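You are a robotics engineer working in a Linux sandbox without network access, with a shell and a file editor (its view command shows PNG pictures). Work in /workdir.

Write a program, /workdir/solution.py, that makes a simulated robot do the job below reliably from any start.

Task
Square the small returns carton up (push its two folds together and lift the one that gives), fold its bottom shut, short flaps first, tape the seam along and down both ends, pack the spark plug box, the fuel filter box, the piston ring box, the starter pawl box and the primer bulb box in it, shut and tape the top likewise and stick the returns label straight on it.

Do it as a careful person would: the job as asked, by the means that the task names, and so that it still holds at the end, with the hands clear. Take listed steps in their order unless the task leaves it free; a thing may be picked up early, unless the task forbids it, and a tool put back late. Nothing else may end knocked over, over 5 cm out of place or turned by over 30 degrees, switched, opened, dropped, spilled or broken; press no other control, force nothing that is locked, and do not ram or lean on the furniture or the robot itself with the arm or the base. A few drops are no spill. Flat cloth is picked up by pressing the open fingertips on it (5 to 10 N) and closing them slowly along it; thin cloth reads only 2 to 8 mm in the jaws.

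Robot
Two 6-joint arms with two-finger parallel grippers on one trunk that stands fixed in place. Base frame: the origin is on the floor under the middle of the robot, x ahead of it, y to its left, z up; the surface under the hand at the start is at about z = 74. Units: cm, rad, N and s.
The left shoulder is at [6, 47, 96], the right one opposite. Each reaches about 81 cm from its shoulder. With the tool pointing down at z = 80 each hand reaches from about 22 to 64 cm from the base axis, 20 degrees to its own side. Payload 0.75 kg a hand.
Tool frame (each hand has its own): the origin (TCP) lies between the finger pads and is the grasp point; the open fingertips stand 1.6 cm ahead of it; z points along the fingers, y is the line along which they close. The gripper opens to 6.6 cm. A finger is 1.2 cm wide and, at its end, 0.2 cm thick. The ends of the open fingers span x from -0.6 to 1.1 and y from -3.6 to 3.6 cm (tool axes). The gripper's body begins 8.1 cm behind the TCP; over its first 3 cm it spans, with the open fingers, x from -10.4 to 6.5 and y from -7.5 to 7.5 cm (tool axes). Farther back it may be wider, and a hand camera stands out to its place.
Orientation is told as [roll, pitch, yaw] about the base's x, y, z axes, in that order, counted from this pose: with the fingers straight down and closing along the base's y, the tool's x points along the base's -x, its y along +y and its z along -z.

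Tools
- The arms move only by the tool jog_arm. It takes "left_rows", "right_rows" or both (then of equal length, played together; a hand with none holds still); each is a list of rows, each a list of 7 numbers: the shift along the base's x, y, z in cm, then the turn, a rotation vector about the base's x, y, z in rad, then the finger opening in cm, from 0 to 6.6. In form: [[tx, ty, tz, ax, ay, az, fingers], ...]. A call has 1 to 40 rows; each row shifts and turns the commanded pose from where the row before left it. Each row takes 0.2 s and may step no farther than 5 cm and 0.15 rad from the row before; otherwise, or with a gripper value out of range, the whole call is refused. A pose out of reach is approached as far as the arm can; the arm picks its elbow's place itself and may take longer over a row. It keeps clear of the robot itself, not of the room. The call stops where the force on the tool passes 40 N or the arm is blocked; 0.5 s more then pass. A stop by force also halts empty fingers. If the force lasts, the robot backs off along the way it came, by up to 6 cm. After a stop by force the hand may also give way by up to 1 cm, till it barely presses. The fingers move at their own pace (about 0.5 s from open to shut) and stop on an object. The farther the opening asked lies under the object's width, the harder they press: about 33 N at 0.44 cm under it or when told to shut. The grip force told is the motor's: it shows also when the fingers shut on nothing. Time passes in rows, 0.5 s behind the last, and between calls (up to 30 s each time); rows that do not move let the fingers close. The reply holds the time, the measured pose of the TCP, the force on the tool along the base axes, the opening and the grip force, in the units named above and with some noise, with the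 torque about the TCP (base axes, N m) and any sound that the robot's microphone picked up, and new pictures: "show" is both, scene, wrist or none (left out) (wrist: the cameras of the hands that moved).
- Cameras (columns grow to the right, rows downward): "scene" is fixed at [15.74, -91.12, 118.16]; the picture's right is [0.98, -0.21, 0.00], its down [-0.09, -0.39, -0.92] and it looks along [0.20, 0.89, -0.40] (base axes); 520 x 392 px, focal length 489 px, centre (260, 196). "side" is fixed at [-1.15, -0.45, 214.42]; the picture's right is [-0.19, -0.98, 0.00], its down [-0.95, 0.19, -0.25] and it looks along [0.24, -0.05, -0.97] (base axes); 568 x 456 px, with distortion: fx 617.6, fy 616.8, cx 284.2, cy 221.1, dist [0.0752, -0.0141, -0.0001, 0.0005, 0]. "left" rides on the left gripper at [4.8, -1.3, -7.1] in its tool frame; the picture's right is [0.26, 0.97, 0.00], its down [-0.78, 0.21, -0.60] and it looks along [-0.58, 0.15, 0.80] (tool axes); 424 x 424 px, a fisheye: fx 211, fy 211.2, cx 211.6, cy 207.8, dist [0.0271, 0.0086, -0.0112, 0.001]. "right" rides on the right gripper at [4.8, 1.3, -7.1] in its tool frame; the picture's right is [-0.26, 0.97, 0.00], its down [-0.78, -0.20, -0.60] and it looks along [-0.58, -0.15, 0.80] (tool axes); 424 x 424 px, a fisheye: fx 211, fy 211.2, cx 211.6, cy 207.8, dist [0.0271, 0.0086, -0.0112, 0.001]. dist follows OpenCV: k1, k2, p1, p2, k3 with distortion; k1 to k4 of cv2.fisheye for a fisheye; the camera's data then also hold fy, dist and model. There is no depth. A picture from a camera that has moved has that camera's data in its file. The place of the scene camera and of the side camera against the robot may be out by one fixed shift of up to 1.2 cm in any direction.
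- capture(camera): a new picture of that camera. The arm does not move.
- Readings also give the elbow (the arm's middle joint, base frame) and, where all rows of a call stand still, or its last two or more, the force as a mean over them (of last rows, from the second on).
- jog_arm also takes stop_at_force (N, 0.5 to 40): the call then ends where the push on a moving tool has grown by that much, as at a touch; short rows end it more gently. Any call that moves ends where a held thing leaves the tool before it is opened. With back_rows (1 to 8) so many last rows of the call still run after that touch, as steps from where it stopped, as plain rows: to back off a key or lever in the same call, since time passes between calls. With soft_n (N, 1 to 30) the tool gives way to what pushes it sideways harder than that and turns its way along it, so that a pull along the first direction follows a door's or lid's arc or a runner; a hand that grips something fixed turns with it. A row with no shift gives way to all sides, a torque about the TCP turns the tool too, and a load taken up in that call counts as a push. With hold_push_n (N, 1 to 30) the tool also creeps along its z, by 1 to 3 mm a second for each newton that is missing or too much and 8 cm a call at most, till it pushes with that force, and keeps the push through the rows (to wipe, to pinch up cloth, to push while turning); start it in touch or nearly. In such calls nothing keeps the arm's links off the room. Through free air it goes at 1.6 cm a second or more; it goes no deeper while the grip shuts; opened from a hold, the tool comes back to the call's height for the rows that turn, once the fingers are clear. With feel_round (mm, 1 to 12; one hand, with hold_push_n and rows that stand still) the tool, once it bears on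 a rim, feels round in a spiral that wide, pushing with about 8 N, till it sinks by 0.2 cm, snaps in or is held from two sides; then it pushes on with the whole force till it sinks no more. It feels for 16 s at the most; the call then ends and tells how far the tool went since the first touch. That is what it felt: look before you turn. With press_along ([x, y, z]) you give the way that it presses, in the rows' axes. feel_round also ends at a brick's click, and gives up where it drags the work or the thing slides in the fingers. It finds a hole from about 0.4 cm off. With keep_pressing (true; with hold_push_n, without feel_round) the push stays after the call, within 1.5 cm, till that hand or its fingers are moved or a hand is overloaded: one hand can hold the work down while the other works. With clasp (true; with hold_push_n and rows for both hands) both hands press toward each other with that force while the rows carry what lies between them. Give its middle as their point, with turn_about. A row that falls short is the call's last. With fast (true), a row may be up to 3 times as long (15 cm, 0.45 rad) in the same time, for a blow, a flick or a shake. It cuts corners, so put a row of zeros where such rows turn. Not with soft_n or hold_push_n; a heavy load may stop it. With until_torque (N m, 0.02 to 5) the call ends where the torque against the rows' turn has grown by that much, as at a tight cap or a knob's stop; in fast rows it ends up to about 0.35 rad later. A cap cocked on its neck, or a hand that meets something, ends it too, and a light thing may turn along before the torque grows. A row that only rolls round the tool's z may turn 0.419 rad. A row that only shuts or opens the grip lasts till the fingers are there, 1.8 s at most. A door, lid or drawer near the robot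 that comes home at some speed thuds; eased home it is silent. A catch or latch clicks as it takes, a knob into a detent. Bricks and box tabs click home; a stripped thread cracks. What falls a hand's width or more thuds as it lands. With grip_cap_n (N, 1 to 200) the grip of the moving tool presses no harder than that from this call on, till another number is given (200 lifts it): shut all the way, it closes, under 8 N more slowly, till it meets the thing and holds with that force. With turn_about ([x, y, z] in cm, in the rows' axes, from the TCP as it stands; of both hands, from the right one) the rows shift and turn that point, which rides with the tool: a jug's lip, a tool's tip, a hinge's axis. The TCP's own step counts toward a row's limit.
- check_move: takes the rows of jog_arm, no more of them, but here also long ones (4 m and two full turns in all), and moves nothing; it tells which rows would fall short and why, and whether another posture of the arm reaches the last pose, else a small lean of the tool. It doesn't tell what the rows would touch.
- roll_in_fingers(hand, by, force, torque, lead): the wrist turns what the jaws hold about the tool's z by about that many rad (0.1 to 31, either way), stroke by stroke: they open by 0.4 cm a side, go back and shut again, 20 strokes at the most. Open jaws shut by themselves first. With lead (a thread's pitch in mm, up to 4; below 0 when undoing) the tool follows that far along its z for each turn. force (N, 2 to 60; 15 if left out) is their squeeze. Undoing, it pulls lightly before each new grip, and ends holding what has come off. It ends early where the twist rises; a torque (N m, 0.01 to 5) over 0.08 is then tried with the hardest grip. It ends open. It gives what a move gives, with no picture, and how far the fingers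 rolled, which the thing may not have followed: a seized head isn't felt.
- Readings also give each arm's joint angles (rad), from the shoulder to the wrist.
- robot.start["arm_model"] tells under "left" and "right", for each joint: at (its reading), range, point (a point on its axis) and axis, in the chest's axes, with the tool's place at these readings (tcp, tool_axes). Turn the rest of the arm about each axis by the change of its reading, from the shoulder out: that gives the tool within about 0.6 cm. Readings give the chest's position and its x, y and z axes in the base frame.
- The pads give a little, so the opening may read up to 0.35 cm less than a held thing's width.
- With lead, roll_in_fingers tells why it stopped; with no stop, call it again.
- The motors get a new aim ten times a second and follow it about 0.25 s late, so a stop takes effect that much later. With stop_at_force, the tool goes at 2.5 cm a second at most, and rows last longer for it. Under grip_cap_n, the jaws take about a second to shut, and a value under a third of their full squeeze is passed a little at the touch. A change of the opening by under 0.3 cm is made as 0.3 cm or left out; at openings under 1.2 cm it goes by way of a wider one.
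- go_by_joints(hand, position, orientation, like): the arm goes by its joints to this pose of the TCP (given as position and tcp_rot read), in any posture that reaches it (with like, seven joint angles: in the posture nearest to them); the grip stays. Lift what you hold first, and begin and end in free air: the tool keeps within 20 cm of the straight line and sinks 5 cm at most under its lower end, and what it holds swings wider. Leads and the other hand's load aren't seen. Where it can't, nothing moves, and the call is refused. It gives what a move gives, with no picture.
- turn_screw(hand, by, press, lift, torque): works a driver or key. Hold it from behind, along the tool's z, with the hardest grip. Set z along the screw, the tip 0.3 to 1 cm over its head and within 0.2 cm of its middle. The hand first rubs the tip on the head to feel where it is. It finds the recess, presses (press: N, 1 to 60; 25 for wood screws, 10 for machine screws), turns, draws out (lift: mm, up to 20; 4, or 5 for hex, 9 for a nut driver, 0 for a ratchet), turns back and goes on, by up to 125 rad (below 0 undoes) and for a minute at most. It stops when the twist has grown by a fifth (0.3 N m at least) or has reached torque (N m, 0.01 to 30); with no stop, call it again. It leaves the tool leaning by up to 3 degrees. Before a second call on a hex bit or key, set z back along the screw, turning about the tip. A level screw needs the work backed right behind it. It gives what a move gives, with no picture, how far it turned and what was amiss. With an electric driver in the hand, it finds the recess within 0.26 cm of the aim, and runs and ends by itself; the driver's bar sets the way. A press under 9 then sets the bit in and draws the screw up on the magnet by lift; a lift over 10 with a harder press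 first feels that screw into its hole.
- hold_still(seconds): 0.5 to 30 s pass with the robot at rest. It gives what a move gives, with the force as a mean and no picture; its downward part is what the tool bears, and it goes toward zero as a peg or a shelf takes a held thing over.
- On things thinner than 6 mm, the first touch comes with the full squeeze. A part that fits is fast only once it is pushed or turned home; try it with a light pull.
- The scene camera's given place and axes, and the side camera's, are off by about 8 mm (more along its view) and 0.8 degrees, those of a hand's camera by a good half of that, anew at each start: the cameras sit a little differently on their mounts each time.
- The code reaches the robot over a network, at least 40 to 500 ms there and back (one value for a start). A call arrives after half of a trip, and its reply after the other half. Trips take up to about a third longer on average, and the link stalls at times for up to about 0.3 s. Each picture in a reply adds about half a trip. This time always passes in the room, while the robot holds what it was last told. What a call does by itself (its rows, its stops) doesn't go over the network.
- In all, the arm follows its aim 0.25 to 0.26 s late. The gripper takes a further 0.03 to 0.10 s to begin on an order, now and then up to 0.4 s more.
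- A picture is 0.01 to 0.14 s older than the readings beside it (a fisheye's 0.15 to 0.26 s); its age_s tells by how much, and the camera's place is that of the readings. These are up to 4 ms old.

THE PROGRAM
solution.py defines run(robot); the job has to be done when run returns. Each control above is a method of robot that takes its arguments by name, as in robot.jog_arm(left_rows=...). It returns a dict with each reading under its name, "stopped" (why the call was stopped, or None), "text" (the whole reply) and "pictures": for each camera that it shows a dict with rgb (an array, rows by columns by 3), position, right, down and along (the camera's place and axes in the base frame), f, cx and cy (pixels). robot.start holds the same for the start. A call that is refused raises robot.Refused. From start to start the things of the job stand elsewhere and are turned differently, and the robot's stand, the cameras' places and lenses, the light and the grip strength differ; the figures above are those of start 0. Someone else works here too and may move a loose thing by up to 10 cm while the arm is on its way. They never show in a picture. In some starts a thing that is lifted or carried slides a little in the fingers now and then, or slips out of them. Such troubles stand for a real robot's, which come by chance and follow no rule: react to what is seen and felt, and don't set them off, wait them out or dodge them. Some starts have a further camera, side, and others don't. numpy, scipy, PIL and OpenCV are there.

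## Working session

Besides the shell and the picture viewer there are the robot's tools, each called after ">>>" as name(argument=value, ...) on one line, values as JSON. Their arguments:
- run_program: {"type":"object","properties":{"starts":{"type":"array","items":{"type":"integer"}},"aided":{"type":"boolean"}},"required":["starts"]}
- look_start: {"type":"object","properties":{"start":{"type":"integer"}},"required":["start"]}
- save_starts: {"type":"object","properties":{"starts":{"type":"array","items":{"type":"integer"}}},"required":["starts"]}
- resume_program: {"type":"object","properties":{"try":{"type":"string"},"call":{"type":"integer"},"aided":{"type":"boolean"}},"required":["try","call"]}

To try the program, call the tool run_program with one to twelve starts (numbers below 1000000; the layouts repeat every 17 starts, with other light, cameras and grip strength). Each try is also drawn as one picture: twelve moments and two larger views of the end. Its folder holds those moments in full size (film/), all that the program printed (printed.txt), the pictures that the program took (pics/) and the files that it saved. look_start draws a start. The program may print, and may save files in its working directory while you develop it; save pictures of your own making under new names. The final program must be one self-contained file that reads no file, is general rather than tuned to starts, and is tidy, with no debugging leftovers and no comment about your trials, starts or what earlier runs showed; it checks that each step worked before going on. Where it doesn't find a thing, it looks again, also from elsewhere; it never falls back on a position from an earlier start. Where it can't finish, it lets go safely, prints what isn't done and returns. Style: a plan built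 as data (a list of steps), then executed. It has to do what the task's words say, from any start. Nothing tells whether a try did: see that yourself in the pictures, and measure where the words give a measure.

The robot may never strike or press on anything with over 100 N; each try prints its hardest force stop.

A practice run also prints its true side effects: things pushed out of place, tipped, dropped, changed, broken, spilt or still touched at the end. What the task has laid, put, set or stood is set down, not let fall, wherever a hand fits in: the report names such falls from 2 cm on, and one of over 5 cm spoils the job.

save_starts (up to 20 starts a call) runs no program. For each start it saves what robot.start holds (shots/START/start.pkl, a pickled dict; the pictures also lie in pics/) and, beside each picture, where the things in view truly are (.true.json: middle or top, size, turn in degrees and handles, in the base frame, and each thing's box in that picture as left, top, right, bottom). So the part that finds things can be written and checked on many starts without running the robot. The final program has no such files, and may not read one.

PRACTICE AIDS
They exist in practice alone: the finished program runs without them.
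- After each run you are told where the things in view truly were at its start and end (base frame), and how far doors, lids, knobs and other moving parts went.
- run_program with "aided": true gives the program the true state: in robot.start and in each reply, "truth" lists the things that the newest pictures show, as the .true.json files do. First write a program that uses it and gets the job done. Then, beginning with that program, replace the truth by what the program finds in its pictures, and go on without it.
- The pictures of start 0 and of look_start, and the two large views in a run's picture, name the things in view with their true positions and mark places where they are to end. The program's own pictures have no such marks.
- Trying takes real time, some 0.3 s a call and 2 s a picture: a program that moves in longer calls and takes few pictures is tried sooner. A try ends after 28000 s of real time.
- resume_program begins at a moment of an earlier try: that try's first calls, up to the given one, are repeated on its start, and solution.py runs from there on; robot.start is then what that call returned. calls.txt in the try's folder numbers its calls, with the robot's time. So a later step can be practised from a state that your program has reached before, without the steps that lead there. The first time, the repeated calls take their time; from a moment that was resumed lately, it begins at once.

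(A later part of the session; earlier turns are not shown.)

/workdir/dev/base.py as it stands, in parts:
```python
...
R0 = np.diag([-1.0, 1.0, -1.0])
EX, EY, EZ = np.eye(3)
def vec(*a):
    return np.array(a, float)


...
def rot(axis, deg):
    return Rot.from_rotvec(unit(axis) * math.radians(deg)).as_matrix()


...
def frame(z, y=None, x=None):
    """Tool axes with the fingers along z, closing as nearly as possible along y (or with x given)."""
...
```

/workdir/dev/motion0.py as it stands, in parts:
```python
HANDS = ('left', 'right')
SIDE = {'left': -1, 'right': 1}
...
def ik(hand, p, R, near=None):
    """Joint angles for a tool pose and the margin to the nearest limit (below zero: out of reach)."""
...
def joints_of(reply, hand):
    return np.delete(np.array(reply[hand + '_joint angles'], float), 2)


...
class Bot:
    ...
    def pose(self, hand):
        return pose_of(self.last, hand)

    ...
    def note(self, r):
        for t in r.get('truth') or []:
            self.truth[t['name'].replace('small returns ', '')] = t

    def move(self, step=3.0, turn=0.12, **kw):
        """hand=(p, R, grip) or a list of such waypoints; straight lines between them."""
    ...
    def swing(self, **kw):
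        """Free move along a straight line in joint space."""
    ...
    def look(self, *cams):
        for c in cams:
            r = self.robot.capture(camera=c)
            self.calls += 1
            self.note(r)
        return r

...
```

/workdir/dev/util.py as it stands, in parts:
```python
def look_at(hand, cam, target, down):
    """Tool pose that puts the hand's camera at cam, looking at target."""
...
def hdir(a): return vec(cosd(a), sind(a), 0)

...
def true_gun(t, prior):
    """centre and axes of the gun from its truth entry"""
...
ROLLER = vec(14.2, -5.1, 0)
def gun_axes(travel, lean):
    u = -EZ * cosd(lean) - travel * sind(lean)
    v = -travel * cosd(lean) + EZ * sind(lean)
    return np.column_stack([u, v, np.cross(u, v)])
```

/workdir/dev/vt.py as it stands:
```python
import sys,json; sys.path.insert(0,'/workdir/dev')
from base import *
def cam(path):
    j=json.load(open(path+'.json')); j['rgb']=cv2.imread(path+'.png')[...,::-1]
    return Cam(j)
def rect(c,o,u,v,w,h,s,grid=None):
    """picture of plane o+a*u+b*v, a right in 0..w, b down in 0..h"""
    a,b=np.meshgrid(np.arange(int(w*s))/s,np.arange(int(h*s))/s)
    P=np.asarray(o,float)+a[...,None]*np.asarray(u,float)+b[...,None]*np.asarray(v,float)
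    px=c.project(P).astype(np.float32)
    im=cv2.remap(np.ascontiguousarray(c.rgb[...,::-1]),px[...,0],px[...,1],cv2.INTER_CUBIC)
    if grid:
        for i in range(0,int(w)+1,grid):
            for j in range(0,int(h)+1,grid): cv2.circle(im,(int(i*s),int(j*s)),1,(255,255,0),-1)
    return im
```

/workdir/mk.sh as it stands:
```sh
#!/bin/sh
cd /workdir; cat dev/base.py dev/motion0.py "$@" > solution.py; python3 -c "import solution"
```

>>> run_program(starts=[0], aided=true)

```text
start 0: the program ran to its end; ended at 32 s after 26 calls; force stops 0; side effects: rt carton left is still touched; rt gun is still touched; picture: runs/006_start0/film.png
truly, at the start (base frame, cm): spark plug box middle [31.5, 33.1, 75.3], turned 164.0 degrees; small returns carton inside top [40.7, 3.6, 82.0], turned -96.0 degrees; fuel filter box middle [41.8, 29.2, 75.7], turned -172.0 degrees; piston ring box middle [31.1, -32.0, 75.0], turned -162.0 degrees; starter pawl box middle [32.7, -45.3, 75.2], turned -3.0 degrees; primer bulb box middle [44.4, -26.8, 75.6], turned -94.0 degrees; returns label middle [57.4, 33.2, 81.5], turned -53.0 degrees; small returns carton left bottom flap middle [37.0, 7.5, 75.0], turned to 0.0 degrees (shut 90.0, open 0.0); small returns carton back bottom flap middle [34.8, -10.9, 75.3], turned to 0.0 degrees (shut 90.0, open 0.0); small returns carton left wall middle [45.4, 6.7, 75.0], turned to 2.0 degrees (shut 90.0, open 0.0); small returns carton right bottom flap middle [34.8, -14.4, 74.6], turned to -0.0 degrees (shut 90.0, open 0.0); small returns carton front bottom flap middle [36.2, 4.0, 74.4], turned to 0.0 degrees (shut 90.0, open 0.0); small returns carton back wall middle [43.6, -11.8, 75.3], turned to 178.0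 degrees (shut 90.0, open 0.0); small returns carton right wall middle [43.3, -15.3, 74.6], turned to 2.0 degrees (shut 90.0, open 0.0); small returns carton left top flap middle [53.9, 5.8, 75.0], turned to 0.0 degrees (shut 90.0, open 0.0); label feeder middle [59.5, 34.8, 77.7], turned -53.0 degrees
truly, at the end (base frame, cm): spark plug box middle [31.5, 33.1, 75.3], turned 164.0 degrees; small returns carton inside top [40.8, 3.5, 82.0], turned -96.0 degrees; fuel filter box middle [41.8, 29.2, 75.7], turned -172.0 degrees; piston ring box middle [31.1, -32.0, 75.0], turned -162.0 degrees; starter pawl box middle [32.7, -45.3, 75.2], turned -3.0 degrees; primer bulb box middle [44.4, -26.8, 75.6], turned -94.0 degrees; returns label middle [57.4, 33.2, 81.5], turned -53.0 degrees; small returns carton left wall middle [45.6, 6.5, 75.0], turned to 2.0 degrees (shut 90.0, open 0.0); small returns carton left bottom flap middle [37.2, 7.4, 75.0], turned to 0.0 degrees (shut 90.0, open 0.0); small returns carton front bottom flap middle [36.4, 3.9, 74.4], turned to 0.0 degrees (shut 90.0, open 0.0); small returns carton left top flap middle [54.1, 5.6, 75.0], turned to 0.0 degrees (shut 90.0, open 0.0); red tape gun middle [35.5, -12.1, 93.0], turned -10.0 degrees; small returns carton front top flap middle [54.1, 2.1, 74.4], turned to 0.1 degrees (shut 90.0, open 0.0); small returns carton back wall middle [43.7, -11.9, 75.3], turned to 178.0 degrees (shut 90.0, open 0.0); small returns carton back bottom flap middle [34.9, -11.0, 75.3], turned to 0.0 degrees (shut 90.0, open 0.0); small returns carton back top flap middle [52.5, -12.8, 75.3], turned to 0.4 degrees (shut 90.0, open 0.0)
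truly, parts that move: small returns carton left bottom flap turns from 90 (shut) to 0 (open) degrees: 0 at the start, 0 to 0 on the way, 0 at the end; small returns carton back bottom flap turns from 90 (shut) to 0 (open) degrees: 0 at the start, 0 to 0 on the way, 0 at the end; small returns carton left wall turns from 90 (shut) to 0 (open) degrees: 2 at the start, 2 to 2 on the way, 2 at the end; small returns carton right bottom flap turns from 90 (shut) to 0 (open) degrees: -0 at the start, -0 to -0 on the way, -0 at the end; small returns carton front bottom flap turns from 90 (shut) to 0 (open) degrees: 0 at the start, 0 to 0 on the way, 0 at the end; small returns carton back wall turns from 90 (shut) to 0 (open) degrees: 178 at the start, 178 to 178 on the way, 178 at the end; small returns carton right wall turns from 90 (shut) to 0 (open) degrees: 2 at the start, 2 to 2 on the way, 2 at the end; small returns carton left top flap turns from 90 (shut) to 0 (open) degrees: 0 at the start, 0 to 0 on the way, 0 at the end
 e [-0.4  0.4  0. ] re [0 1 0] F [-5.0, 3.7, 0.3] o 6.6 0.0 
#12 t18 r [ 42.5 -11.  103.9] e [ 0.1 -0.2 -2. ] re [-2  2 -1] F [4.0, 4.4, -4.4] o 2.17 33.1 
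   roller [52.1 -7.9 83.8] in tool [-9.6 -3.5 18. ] rot [ 3.4 60.8  2.7] carton {'name': 'small returns carton inside', 'top': [40.7, 3.6, 82.0], 'size': [20.8, 13.8], 'yaw': -96.0}
#14 t20 l [44.   5.  75.5] e [-0.1  0.1  0.9] re [-1  1  0] F [-4.3, 3.7, 9.1] o 6.57 0.0 
#14 t20 r [ 43.6 -12.4  97.6] e [-0.4 -0.6 -0.5] re [-1  1 -1] F [-3.2, -4.7, -4.0] o 2.17 33.3 
   roller [ 51.4 -14.1  78.2] in tool [-9.4 -3.4 18. ] rot [ 4.1 61.   3. ] carton {'name': 'small returns carton inside', 'top': [40.7, 3.5, 82.0], 'size': [20.8, 13.8], 'yaw': -96.0}
#16 t22 r [ 43.6 -12.5  94.9] e [-0.2 -0.2  0.5] re [-1  0 -1] F [0.3, 0.1, 1.6] o 2.17 33.5 
   roller [ 51.7 -13.5  76.5] in tool [-9.5 -3.5 17.9] rot [ 3.3 60.9  2.6] carton {'name': 'small returns carton inside', 'top': [40.8, 3.5, 82.0], 'size': [20.8, 13.8], 'yaw': -96.0}
#18 t24 r [ 41.7 -12.3  95. ] e [ 0.3 -0.2  0. ] re [-2 -1  0] F [3.6, 2.7, 3.1] o 2.17 33.2 
   roller [ 50.9 -13.4  76.6] in tool [-9.2 -3.1 18. ] rot [ 5.  61.3  5.4] carton {'name': 'small returns carton inside', 'top': [40.8, 3.5, 82.0], 'size': [20.8, 13.8], 'yaw': -96.0}
#20 t27 r [ 37.7 -11.9  95. ] e [ 0.2 -0.1  0.2] re [-1 -1  0] F [3.9, 2.7, 1.5] o 2.17 32.6 
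   roller [ 46.4 -12.4  76.6] in tool [-8.9 -3.6 18. ] rot [ 4.  61.9  3.6] carton {'name': 'small returns carton inside', 'top': [40.8, 3.5, 82.0], 'size': [20.8, 13.8], 'yaw': -96.0}
WARN right [ 33.2 -11.4  95. ] margin -0.01 [ 1.    0.02  2.12 -0.64  0.35  3.03] [ 1.01  0.02  2.12 -0.66  0.35  3.06]
#22 t30 r [ 31.7 -11.3  95. ] e [ 1.2 -0.3 -0.1] re [-5 -3  4] F [5.1, 3.4, 2.2] o 2.17 32.8 
    right hand out of reach, approached as far as the arm can: row 11 (row 11: joint 6 at its end (1 is at the shoulder); short by 0.6 cm and 0.017 rad)
   roller [ 41.9 -12.3  76.6] in tool [-8.6 -3.7 18.1] rot [ 3.5 62.3  3.2] carton {'name': 'small returns carton inside', 'top': [40.8, 3.5, 82.0], 'size': [20.8, 13.8], 'yaw': -96.0}
WARN right [ 31.6 -11.3  95.4] margin -0.07 [ 1.03  0.02  2.12 -0.68  0.39  2.97] [ 1.06 -0.01  2.14 -0.7   0.39  3.12]
#24 t32 r [ 30.8 -11.2  99. ] e [ 0.8 -0.8 -1.6] re [-3  2 -1] F [0.5, 0.1, -7.2] o 2.17 32.7 
   roller [ 38.9 -13.2  78.3] in tool [-9.  -3.8 17.9] rot [ 2.  62.   2.2] carton {'name': 'small returns carton inside', 'top': [40.8, 3.5, 82.0], 'size': [20.8, 13.8], 'yaw': -96.0}
```

```bash
cd /workdir; head -14 runs/006_start0/printed.txt | cut -c1-120; python3 mont.py 6 1.2 3 '*_left@-5~' '*_scene@-1'
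```

```text
#1 t3 l [40. 15. 95.] e [-0.2  0.4  0.2] re [0 0 0] F [-4.0, 3.4, -0.5] o 6.6 0.1 
#1 t3 r [ 47.5 -33.9  86. ] e [-0.   0.   0.8] re [1 0 0] F [0.9, 0.4, 2.3] o 6.01 0.0 
#2 t4 r [ 47.5 -33.9  81. ] e [-0.  -0.1  0.8] re [1 0 0] F [2.2, 0.6, 2.1] o 6.01 0.0 
{'name': 'red tape gun', 'centre': [53.4, -31.1, 76.9], 'size': [30.7, 12.5, 5.8], 'yaw': 10.0, 'tilt': 0, 'foot_top_z':
#3 t5 r [ 47.5 -33.9  80. ] e [-0.1 -0.1  0.8] re [1 0 0] F [1.5, 1.0, 1.6] o 6.01 0.1 
#4 t7 r [ 47.5 -33.9  75.5] e [-0.1 -0.1  0.7] re [1 0 0] F [-0.3, 1.2, 2.0] o 6.01 0.1 
#5 t8 r [ 47.5 -33.9  75.5] e [-0.2 -0.2  0.6] re [1 0 0] F [0.9, -0.6, 6.5] o 2.17 33.1 
   roller [ 68.2 -33.8  76.9] in tool [-20.4  -3.3   2.8] rot [-1.4 10.  -1.9] carton {'name': 'small returns carton ins
#7 t10 r [ 47.5 -33.9  80.5] e [-1.2 -0.5 -1.4] re [0 3 0] F [3.4, 0.9, -5.8] o 2.17 33.5 
   roller [ 67.2 -33.9  76.9] in tool [-20.2  -3.1   4.7] rot [-2.2 15.3 -1.2] carton {'name': 'small returns carton ins
#9 t13 r [ 47.5 -33.9  91.5] e [-0.8 -0.4 -1.7] re [0 3 0] F [0.6, -0.4, -7.1] o 2.17 33.4 
   roller [ 64.1 -35.   76.9] in tool [-15.3  -3.9  14.8] rot [-8.7 47.6 -3.8] carton {'name': 'small returns carton ins
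#12 t18 l [44.  5. 82.] e [-0.4  0.4  0. ] re [0 1 0] F [-5.0, 3.7, 0.3] o 6.6 0.0 
#12 t18 r [ 42.5 -11.  103.9] e [ 0.1 -0.2 -2. ] re [-2  2 -1] F [4.0, 4.4, -4.4] o 2.17 33.1 
(1018, 1872, 3)
```

View /workdir/view/a.png

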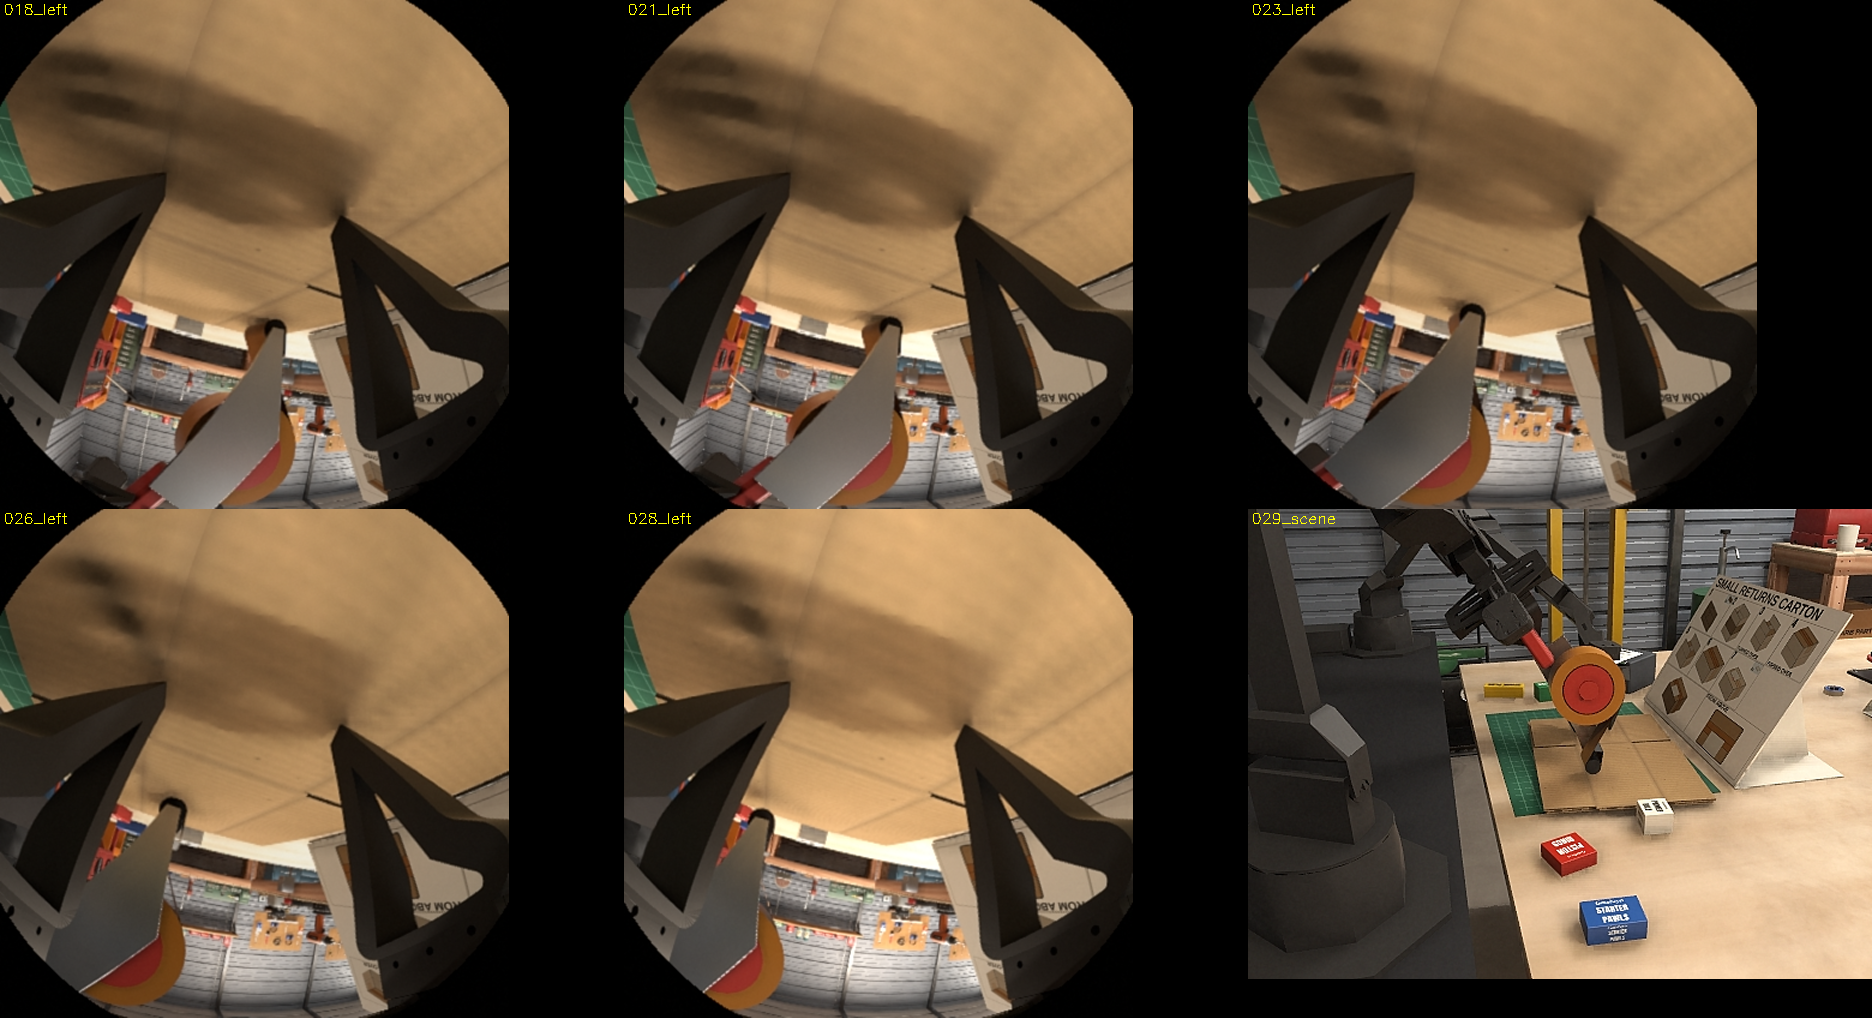

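```bash
cd /workdir; python3 mont.py 6 4 3 029_scene:240,150,400,270 026_left:110,190,270,310 018_left:150,210,310,330
```

```text
(480, 1920, 3)
```

View /workdir/view/a.png

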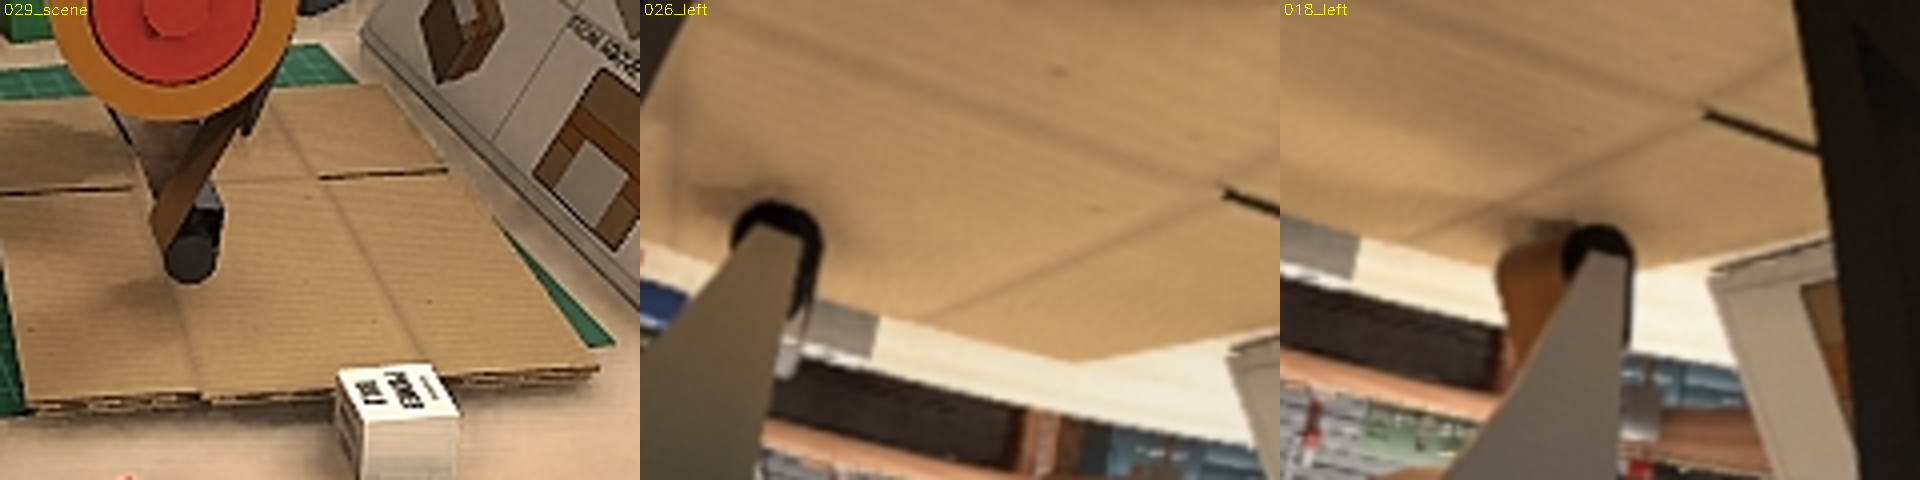

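```bash
cd /workdir && cat >> dev/util.py <<'E'

class GunRig:
    def __init__(self, b, R=None):
        self.b = b; self.R = R0.T @ rot(EY, 60) if R is None else R
    def gun(self, at, travel, lean):
        Rt = gun_axes(travel, lean) @ self.R.T
        return at - Rt @ self.p, Rt
    def measure(self, *cams):
        b = self.b; b.truth = {}
        b.look(*(cams or ('scene',)))
        for c in ('side', 'scene', 'left'):
            if 'red tape gun' not in b.truth: b.look(c)
        q, S = b.pose('right')
        c, Gt = true_gun(b.truth['red tape gun'], S @ self.R)
        self.R, self.p = S.T @ Gt, S.T @ (c + Gt @ ROLLER - q)
        self.at, self.G = c + Gt @ ROLLER, Gt
        t = b.truth.get('carton inside', {})
        print('   roller', self.at.round(1), 'w', Gt[:, 2].round(2), 'in tool', self.p.round(1), 'rot', Rot.from_matrix(R0 @ self.R).as_euler('xyz', degrees=True).round(0), 'carton', t.get('top'), t.get('yaw'),
              [n for n in b.truth if 'tape' in n and 'gun' not in n])
E
cat > dev/e5.py <<'E'

def run(robot):
    b = Bot(robot); b.grip['right'] = 0
    g = GunRig(b); g.measure('left')
    tr = hdir(174)
    b.move(right=(b.cmd['right'][0] - 1.5 * EZ,), step=0.3, settle=10); g.measure('scene')
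    b.move(right=(b.cmd['right'][0] + 4 * tr,), step=0.4, settle=2); g.measure('scene')
    b.move(right=(b.cmd['right'][0] + 5 * EZ,), step=0.5, settle=2); g.measure('scene')
    tr = hdir(160)
    s0 = vec(47, -14, 76.6)
    b.move(right=g.gun(s0 + 2.5 * EZ, tr, 0), step=1.5, settle=2); g.measure('scene')
    b.move(right=(b.cmd['right'][0] - (g.at[2] - 76.6 + 2.0) * EZ,), step=0.3, settle=10); g.measure('scene')
    b.move(right=(b.cmd['right'][0] + 6 * tr,), step=0.4, settle=2); g.measure('scene')
    b.move(right=(b.cmd['right'][0] + 6 * EZ,), step=0.5, settle=2); g.measure('scene')
E
./mk.sh dev/util.py dev/e5.py
```

```text
(no output)
```

>>> resume_program(try="006_start0", call=16, aided=true)

```text
start 0: the program ran to its end; ended at 46 s after 15 calls; force stops 0; side effects: rt carton left is still touched; rt gun is still touched; picture: runs/007_start0/film.png
truly, at the start (base frame, cm): spark plug box middle [31.5, 33.1, 75.3], turned 164.0 degrees; small returns carton inside top [40.7, 3.6, 82.0], turned -96.0 degrees; fuel filter box middle [41.8, 29.2, 75.7], turned -172.0 degrees; piston ring box middle [31.1, -32.0, 75.0], turned -162.0 degrees; starter pawl box middle [32.7, -45.3, 75.2], turned -3.0 degrees; primer bulb box middle [44.4, -26.8, 75.6], turned -94.0 degrees; returns label middle [57.4, 33.2, 81.5], turned -53.0 degrees; small returns carton left bottom flap middle [37.0, 7.5, 75.0], turned to 0.0 degrees (shut 90.0, open 0.0); small returns carton back bottom flap middle [34.8, -10.9, 75.3], turned to 0.0 degrees (shut 90.0, open 0.0); small returns carton left wall middle [45.4, 6.7, 75.0], turned to 2.0 degrees (shut 90.0, open 0.0); small returns carton right bottom flap middle [34.8, -14.4, 74.6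], turned to -0.0 degrees (shut 90.0, open 0.0); small returns carton front bottom flap middle [36.2, 4.0, 74.4], turned to 0.0 degrees (shut 90.0, open 0.0); small returns carton back wall middle [43.6, -11.8, 75.3], turned to 178.0 degrees (shut 90.0, open 0.0); small returns carton right wall middle [43.3, -15.3, 74.6], turned to 2.0 degrees (shut 90.0, open 0.0); small returns carton left top flap middle [53.9, 5.8, 75.0], turned to 0.0 degrees (shut 90.0, open 0.0); label feeder middle [59.5, 34.8, 77.7], turned -53.0 degrees
truly, at the end (base frame, cm): spark plug box middle [31.5, 33.1, 75.3], turned 164.0 degrees; small returns carton inside top [40.9, 3.5, 82.0], turned -96.0 degrees; fuel filter box middle [41.8, 29.2, 75.7], turned -172.0 degrees; piston ring box middle [31.1, -32.0, 75.0], turned -162.0 degrees; starter pawl box middle [32.7, -45.3, 75.2], turned -3.0 degrees; primer bulb box middle [44.4, -26.8, 75.6], turned -94.0 degrees; returns label middle [57.4, 33.2, 81.5], turned -53.0 degrees; small returns carton left wall middle [45.7, 6.5, 75.0], turned to 2.0 degrees (shut 90.0, open 0.0); small returns carton left bottom flap middle [37.3, 7.4, 75.0], turned to 0.0 degrees (shut 90.0, open 0.0); small returns carton front bottom flap middle [36.5, 3.9, 74.4], turned to 0.1 degrees (shut 90.0, open 0.0); small returns carton left top flap middle [54.2, 5.5, 75.0], turned to 0.0 degrees (shut 90.0, open 0.0); red tape gun middle [45.5, -15.3, 93.8], turned -123.0 degrees; small returns carton front top flap middle [54.2, 2.0, 74.4], turned to 0.1 degrees (shut 90.0, open 0.0); small returns carton back wall middle [43.7, -11.9, 75.3], turned to 178.0 degrees (shut 90.0, open 0.0); small returns carton back bottom flap middle [34.9, -11.0,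 75.3], turned to 0.0 degrees (shut 90.0, open 0.0); small returns carton back top flap middle [52.5, -12.9, 75.3], turned to 0.4 degrees (shut 90.0, open 0.0)
truly, parts that move: small returns carton left bottom flap turns from 90 (shut) to 0 (open) degrees: 0 at the start, 0 to 0 on the way, 0 at the end; small returns carton back bottom flap turns from 90 (shut) to 0 (open) degrees: 0 at the start, 0 to 0 on the way, 0 at the end; small returns carton left wall turns from 90 (shut) to 0 (open) degrees: 2 at the start, 2 to 2 on the way, 2 at the end; small returns carton right bottom flap turns from 90 (shut) to 0 (open) degrees: -0 at the start, -0 to -0 on the way, -0 at the end; small returns carton front bottom flap turns from 90 (shut) to 0 (open) degrees: 0 at the start, 0 to 0.1 on the way, 0.1 at the end; small returns carton back wall turns from 90 (shut) to 0 (open) degrees: 178 at the start, 178 to 178 on the way, 178 at the end; small returns carton right wall turns from 90 (shut) to 0 (open) degrees: 2 at the start, 2 to 2 on the way, 2 at the end; small returns carton left top flap turns from 90 (shut) to 0 (open) degrees: 0 at the start, 0 to 0 on the way, 0 at the end
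   roller [ 51.7 -13.5  76.5] w [-0.12 -0.99  0.02] in tool [-9.4 -3.5 17.9] rot [ 3. 61.  3.] carton [40.8, 3.5, 82.0] -96.0 []
#2 t26 r [ 43.4 -12.6  93.9] e [0.3 0.2 1. ] re [ 0 -2  1] F [-0.5, 0.9, 7.3] o 2.17 33.3 
   roller [ 53.  -12.8  76.6] w [-0.09 -1.    0.  ] in tool [-9.2 -3.1 18. ] rot [ 6. 61.  5.] carton [40.8, 3.5, 82.0] -96.0 []
#4 t29 r [ 39.5 -12.2  93.9] e [0.6 0.1 0.1] re [-1 -2  2] F [4.5, 2.4, 6.0] o 2.27 33.5 
   roller [ 50.3 -12.6  76.6] w [-0.08 -1.    0.02] in tool [-9.  -1.8 18.1] rot [14. 61. 14.] carton [40.8, 3.5, 82.0] -96.0 []
#6 t32 r [ 39.5 -12.2  98.9] e [-0.2 -0.3 -2.6] re [-2  2  0] F [0.0, 0.8, -7.9] o 2.17 32.5 
   roller [ 47.  -14.2  77.3] w [-0.13 -0.99  0.05] in tool [-9.5 -3.3 17.9] rot [ 5. 61.  4.] carton [40.8, 3.5, 82.0] -96.0 []
#8 t34 r [ 50.7 -15.7  99.3] e [-0.2 -0.2 -0.9] re [-1  0  0] F [-5.9, -3.4, -5.9] o 2.17 33.1 
   roller [ 46.2 -16.5  76.9] w [-0.34 -0.94  0.07] in tool [-11.8  -3.1  18.1] rot [ 5. 58.  4.] carton [40.8, 3.4, 82.0] -96.0 []
#10 t39 r [ 50.7 -15.7  97. ] e [0.4 0.2 1.1] re [ 1 -1 -1] F [5.6, 1.7, 15.0] o 2.17 33.2 
   roller [ 46.8 -15.7  76.6] w [-0.41 -0.91  0.07] in tool [-12.4  -3.6  17.6] rot [ 6. 55.  1.] carton [40.9, 3.4, 82.1] -96.0 []
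#12 t43 r [ 45.  -13.6  97. ] e [0.6 0.1 1. ] re [ 1 -1 -1] F [4.5, 1.7, 13.8] o 2.17 33.0 
   roller [ 41.1 -14.1  76.7] w [-0.37 -0.92  0.09] in tool [-12.7  -3.6  17.3] rot [ 4. 55.  1.] carton [40.9, 3.5, 82.0] -96.0 []
#14 t46 r [ 45.  -13.6 103. ] e [ 0.1  0.  -2.1] re [-2  1  0] F [0.3, 0.0, -5.3] o 2.17 33.2 
   roller [ 39.8 -15.   79.8] w [-0.39 -0.91  0.14] in tool [-12.4  -3.6  17.5] rot [ 6. 55.  1.] carton [40.9, 3.5, 82.0] -96.0 []
```

```bash
cd /workdir; python3 mont.py 7 2.2 4 '*_scene@-7~:230,130,430,310'
```

```text
(792, 1760, 3)
```

View /workdir/view/a.png

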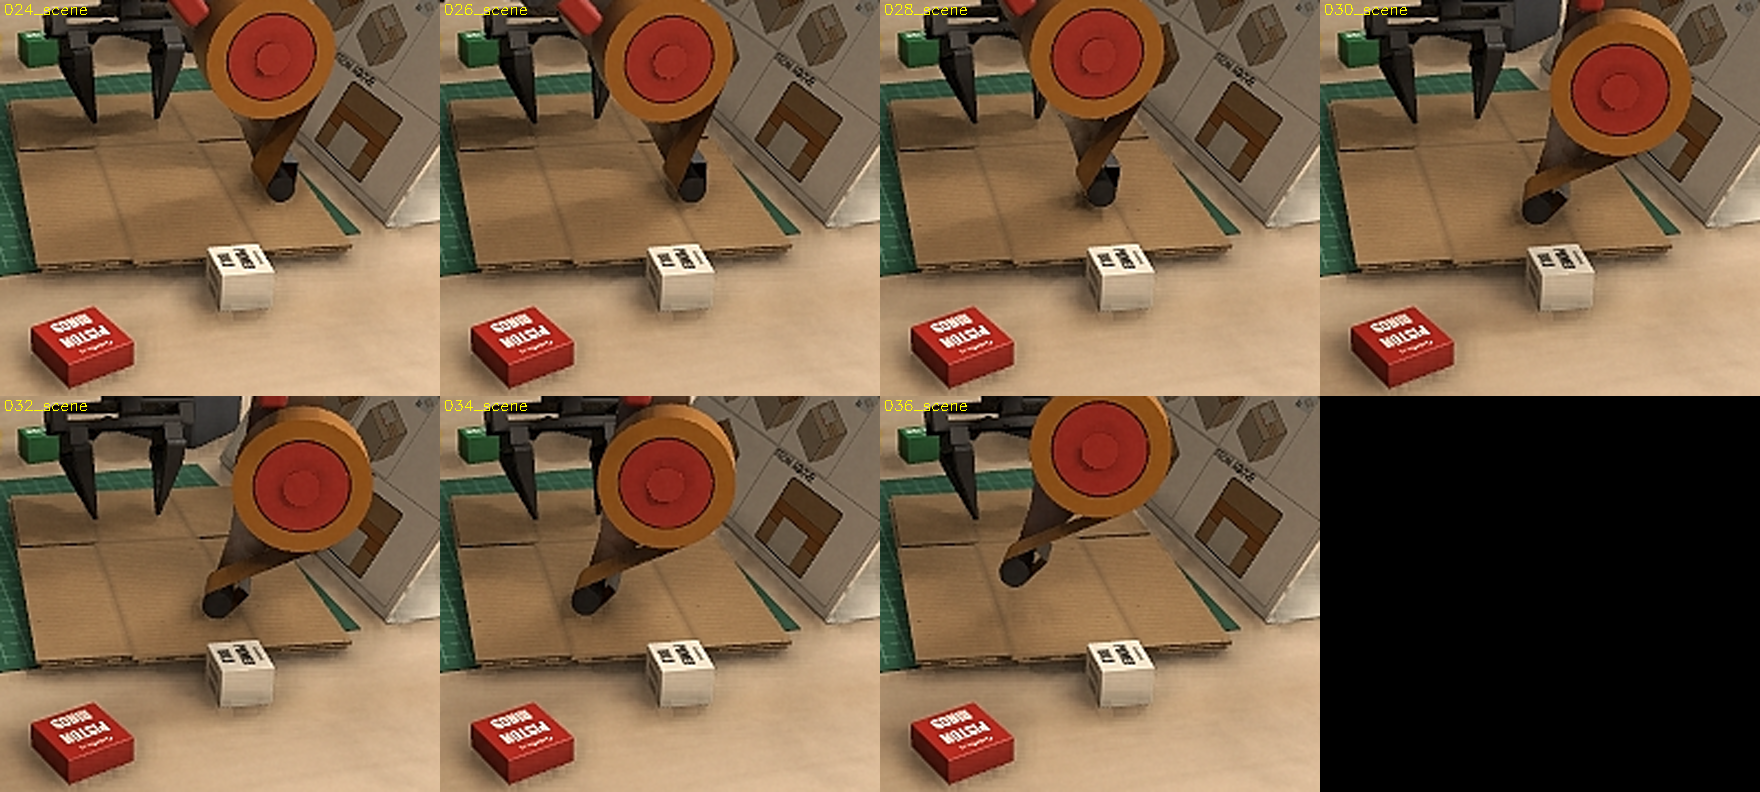

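```bash
cd /workdir && cat > dev/e6.py <<'E'

def run(robot):
    b = Bot(robot); b.note(robot.start)
    cam = look_at('right', vec(36, -16, 101), vec(36, 14, 101), EZ)
    for yaw, g in [(0, 6.6), (-90, 6.6), (-90, 0)]:
        b.swing(left=(vec(36, 14, 94), rot(EZ, yaw) @ R0, g), right=(*cam, 6.6), settle=3)
        b.look('right')
    b.swing(left=(vec(36, 11, 101), frame(-EY, y=EX), 6.6), settle=3); b.look('right')
    b.swing(left=(vec(36, 25, 101), R0, 6.6), right=(vec(36, -25, 101), R0, 6.6))
    rng = np.random.default_rng(1)
    for k in range(14):
        goal = {}
        for h in HANDS:
            s = SIDE[h]
            while True:
                c = vec(rng.uniform(22, 50), -s * rng.uniform(12, 34), rng.uniform(92, 112))
                p, R = look_at(h, c, vec(rng.uniform(30, 42), -s * rng.uniform(0, 10), 74), hdir(rng.uniform(0, 360)) + 0.01 * EZ)
                q, m = ik(h, p, R)
                if m > 0.15 and p[2] > 86 and abs(q[4]) > 0.3 and -s * p[1] > 11 and abs(q[3]) < 1.8 and abs(q[5]) < 2.2: break
            goal[h] = (p, R, 6.6)
        b.swing(**goal, settle=3, show='wrist')
        print('Q', [list(joints_of(b.last, h)) for h in HANDS])
E
./mk.sh dev/util.py dev/e6.py
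```

```text
(no output)
```

>>> run_program(starts=[0], aided=true)

```text
start 0: the program ran to its end; ended at 90 s after 24 calls; force stops 0; side effects: none; picture: runs/008_start0/film.png
truly, at the start (base frame, cm): spark plug box middle [31.5, 33.1, 75.3], turned 164.0 degrees; small returns carton inside top [40.7, 3.6, 82.0], turned -96.0 degrees; fuel filter box middle [41.8, 29.2, 75.7], turned -172.0 degrees; piston ring box middle [31.1, -32.0, 75.0], turned -162.0 degrees; starter pawl box middle [32.7, -45.3, 75.2], turned -3.0 degrees; primer bulb box middle [44.4, -26.8, 75.6], turned -94.0 degrees; returns label middle [57.4, 33.2, 81.5], turned -53.0 degrees; small returns carton left bottom flap middle [37.0, 7.5, 75.0], turned to 0.0 degrees (shut 90.0, open 0.0); small returns carton back bottom flap middle [34.8, -10.9, 75.3], turned to 0.0 degrees (shut 90.0, open 0.0); small returns carton left wall middle [45.4, 6.7, 75.0], turned to 2.0 degrees (shut 90.0, open 0.0); small returns carton right bottom flap middle [34.8, -14.4, 74.6], turned to -0.0 degrees (shut 90.0, open 0.0); small returns carton front bottom flap middle [36.2, 4.0, 74.4], turned to 0.0 degrees (shut 90.0, open 0.0); small returns carton back wall middle [43.6, -11.8, 75.3], turned to 178.0 degrees (shut 90.0, open 0.0); small returns carton right wall middle [43.3, -15.3, 74.6], turned to 2.0 degrees (shut 90.0, open 0.0); small returns carton left top flap middle [53.9, 5.8, 75.0], turned to 0.0 degrees (shut 90.0, open 0.0); label feeder middle [59.5, 34.8, 77.7], turned -53.0 degrees
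truly, at the end (base frame, cm): small returns carton middle [45.1, 3.2, 74.4], turned -96.0 degrees; spark plug box middle [31.5, 33.1, 75.3], turned 164.0 degrees; small returns carton inside top [40.7, 3.6, 82.0], turned -96.0 degrees; fuel filter box middle [41.8, 29.2, 75.7], turned -172.0 degrees; piston ring box middle [31.1, -32.0, 75.0], turned -162.0 degrees; starter pawl box middle [32.7, -45.3, 75.2], turned -3.0 degrees; primer bulb box middle [44.4, -26.8, 75.6], turned -94.0 degrees; returns label middle [57.4, 33.2, 81.5], turned -53.0 degrees; small returns carton right bottom flap middle [34.8, -14.4, 74.6], turned to -0.0 degrees (shut 90.0, open 0.0); small returns carton right wall middle [43.3, -15.3, 74.6], turned to 2.0 degrees (shut 90.0, open 0.0); small returns carton back bottom flap middle [34.8, -10.9, 75.3], turned to 0.0 degrees (shut 90.0, open 0.0); small returns carton left bottom flap middle [37.0, 7.5, 75.0], turned to 0.0 degrees (shut 90.0, open 0.0); small returns carton back wall middle [43.6, -11.8, 75.3], turned to 178.0 degrees (shut 90.0, open 0.0); small returns carton left wall middle [45.4, 6.7, 75.0], turned to 2.0 degrees (shut 90.0, open 0.0); small returns carton front bottom flap middle [36.2, 4.0, 74.4], turned to 0.0 degrees (shut 90.0, open 0.0); small returns carton right top flap middle [51.7, -16.1, 74.6], turned to -0.0 degrees (shut 90.0, open 0.0)
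truly, parts that move: small returns carton left bottom flap turns from 90 (shut) to 0 (open) degrees: 0 at the start, 0 to 0 on the way, 0 at the end; small returns carton back bottom flap turns from 90 (shut) to 0 (open) degrees: 0 at the start, 0 to 0 on the way, 0 at the end; small returns carton left wall turns from 90 (shut) to 0 (open) degrees: 2 at the start, 2 to 2 on the way, 2 at the end; small returns carton right bottom flap turns from 90 (shut) to 0 (open) degrees: -0 at the start, -0 to -0 on the way, -0 at the end; small returns carton front bottom flap turns from 90 (shut) to 0 (open) degrees: 0 at the start, 0 to 0 on the way, 0 at the end; small returns carton back wall turns from 90 (shut) to 0 (open) degrees: 178 at the start, 178 to 178 on the way, 178 at the end; small returns carton right wall turns from 90 (shut) to 0 (open) degrees: 2 at the start, 2 to 2 on the way, 2 at the end; small returns carton left top flap turns from 90 (shut) to 0 (open) degrees: 0 at the start, 0 to 0 on the way, 0 at the end
056)]]
#19 t71 l [ 47.3  15.7 101. ] e [0.  0.  0.1] re [0 2 1] F [-6.0, 6.7, -3.1] o 6.58 0.1 
#19 t71 r [ 43.3 -23.8  97.1] e [-0.2 -0.3  0.3] re [ 0  2 -1] F [-5.3, -3.7, -1.6] o 6.6 0.0 
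Q [[np.float64(0.726), np.float64(0.7), np.float64(0.686), np.float64(-0.216), np.float64(1.838), np.float64(-1.906)], [np.float64(0.499), np.float64(0.59), np.float64(1.051), np.float64(0.129), np.float64(1.915), np.float64(-1.33)]]
#20 t75 l [27.4 27.7 97. ] e [0.1 0.  0.2] re [1 1 0] F [1.0, -4.2, -0.4] o 6.58 0.0 
#20 t75 r [ 25.9 -12.7  98.1] e [ 0.1 -0.2 -0.3] re [0 1 0] F [4.2, 3.6, -0.4] o 6.6 0.0 
Q [[np.float64(1.192), np.float64(-0.48), np.float64(2.602), np.float64(-1.141), np.float64(0.789), np.float64(-0.525)], [np.float64(0.749), np.float64(0.023), np.float64(1.962), np.float64(0.714), np.float64(1.052), np.float64(0.356)]]
#21 t82 l [29.4 17.5 89.2] e [-0.3  0.2  0.5] re [0 0 1] F [-2.2, 0.3, 0.7] o 6.58 0.1 
#21 t82 r [ 27.1 -12.3  88.9] e [-0.1 -0.2  0.7] re [1 0 0] F [0.3, 0.2, -0.1] o 6.6 0.2 
Q [[np.float64(0.421), np.float64(0.229), np.float64(2.351), np.float64(1.517), np.float64(1.054), np.float64(-0.578)], [np.float64(0.764), np.float64(0.136), np.float64(2.136), np.float64(0.904), np.float64(0.719), np.float64(0.023)]]
#22 t84 l [31.7 12.1 98.6] e [-0.1  0.3  0.4] re [0 0 1] F [-3.9, 3.9, -0.9] o 6.58 0.1 
#22 t84 r [ 33.9 -20.4  89.7] e [-0.3 -0.3  0.3] re [0 1 0] F [-4.9, -0.6, -0.4] o 6.6 0.1 
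Q [[np.float64(0.693), np.float64(0.288), np.float64(1.52), np.float64(0.539), np.float64(1.445), np.float64(0.49)], [np.float64(0.391), np.float64(0.428), np.float64(1.782), np.float64(0.771), np.float64(1.442), np.float64(-0.791)]]
#23 t87 l [30.9 16.6 94.4] e [-0.1  0.  -0.5] re [1 1 0] F [4.3, -3.2, -0.9] o 6.58 0.1 
#23 t87 r [ 29.4 -16.4  92.1] e [ 0.  -0.2 -0.4] re [0 2 0] F [3.6, 3.7, -1.2] o 6.6 0.0 
Q [[np.float64(0.555), np.float64(0.143), np.float64(1.972), np.float64(0.792), np.float64(1.103), np.float64(-0.07)], [np.float64(0.777), np.float64(0.131), np.float64(1.925), np.float64(0.318), np.float64(1.023), np.float64(-0.152)]]
#24 t90 l [39.5 19.7 86.2] e [-0.5  0.1  0.4] re [0 1 1] F [-5.7, 1.4, 0.5] o 6.58 0.0 
#24 t90 r [ 38.  -20.9  90.1] e [-0.2 -0.1  0.4] re [ 0  1 -1] F [-4.8, -1.9, 0.6] o 6.6 0.0 
Q [[np.float64(0.417), np.float64(0.627), np.float64(1.487), np.float64(0.618), np.float64(1.487), np.float64(-0.667)], [np.float64(0.316), np.float64(0.78), np.float64(1.388), np.float64(0.915), np.float64(1.908), np.float64(-0.391)]]
```

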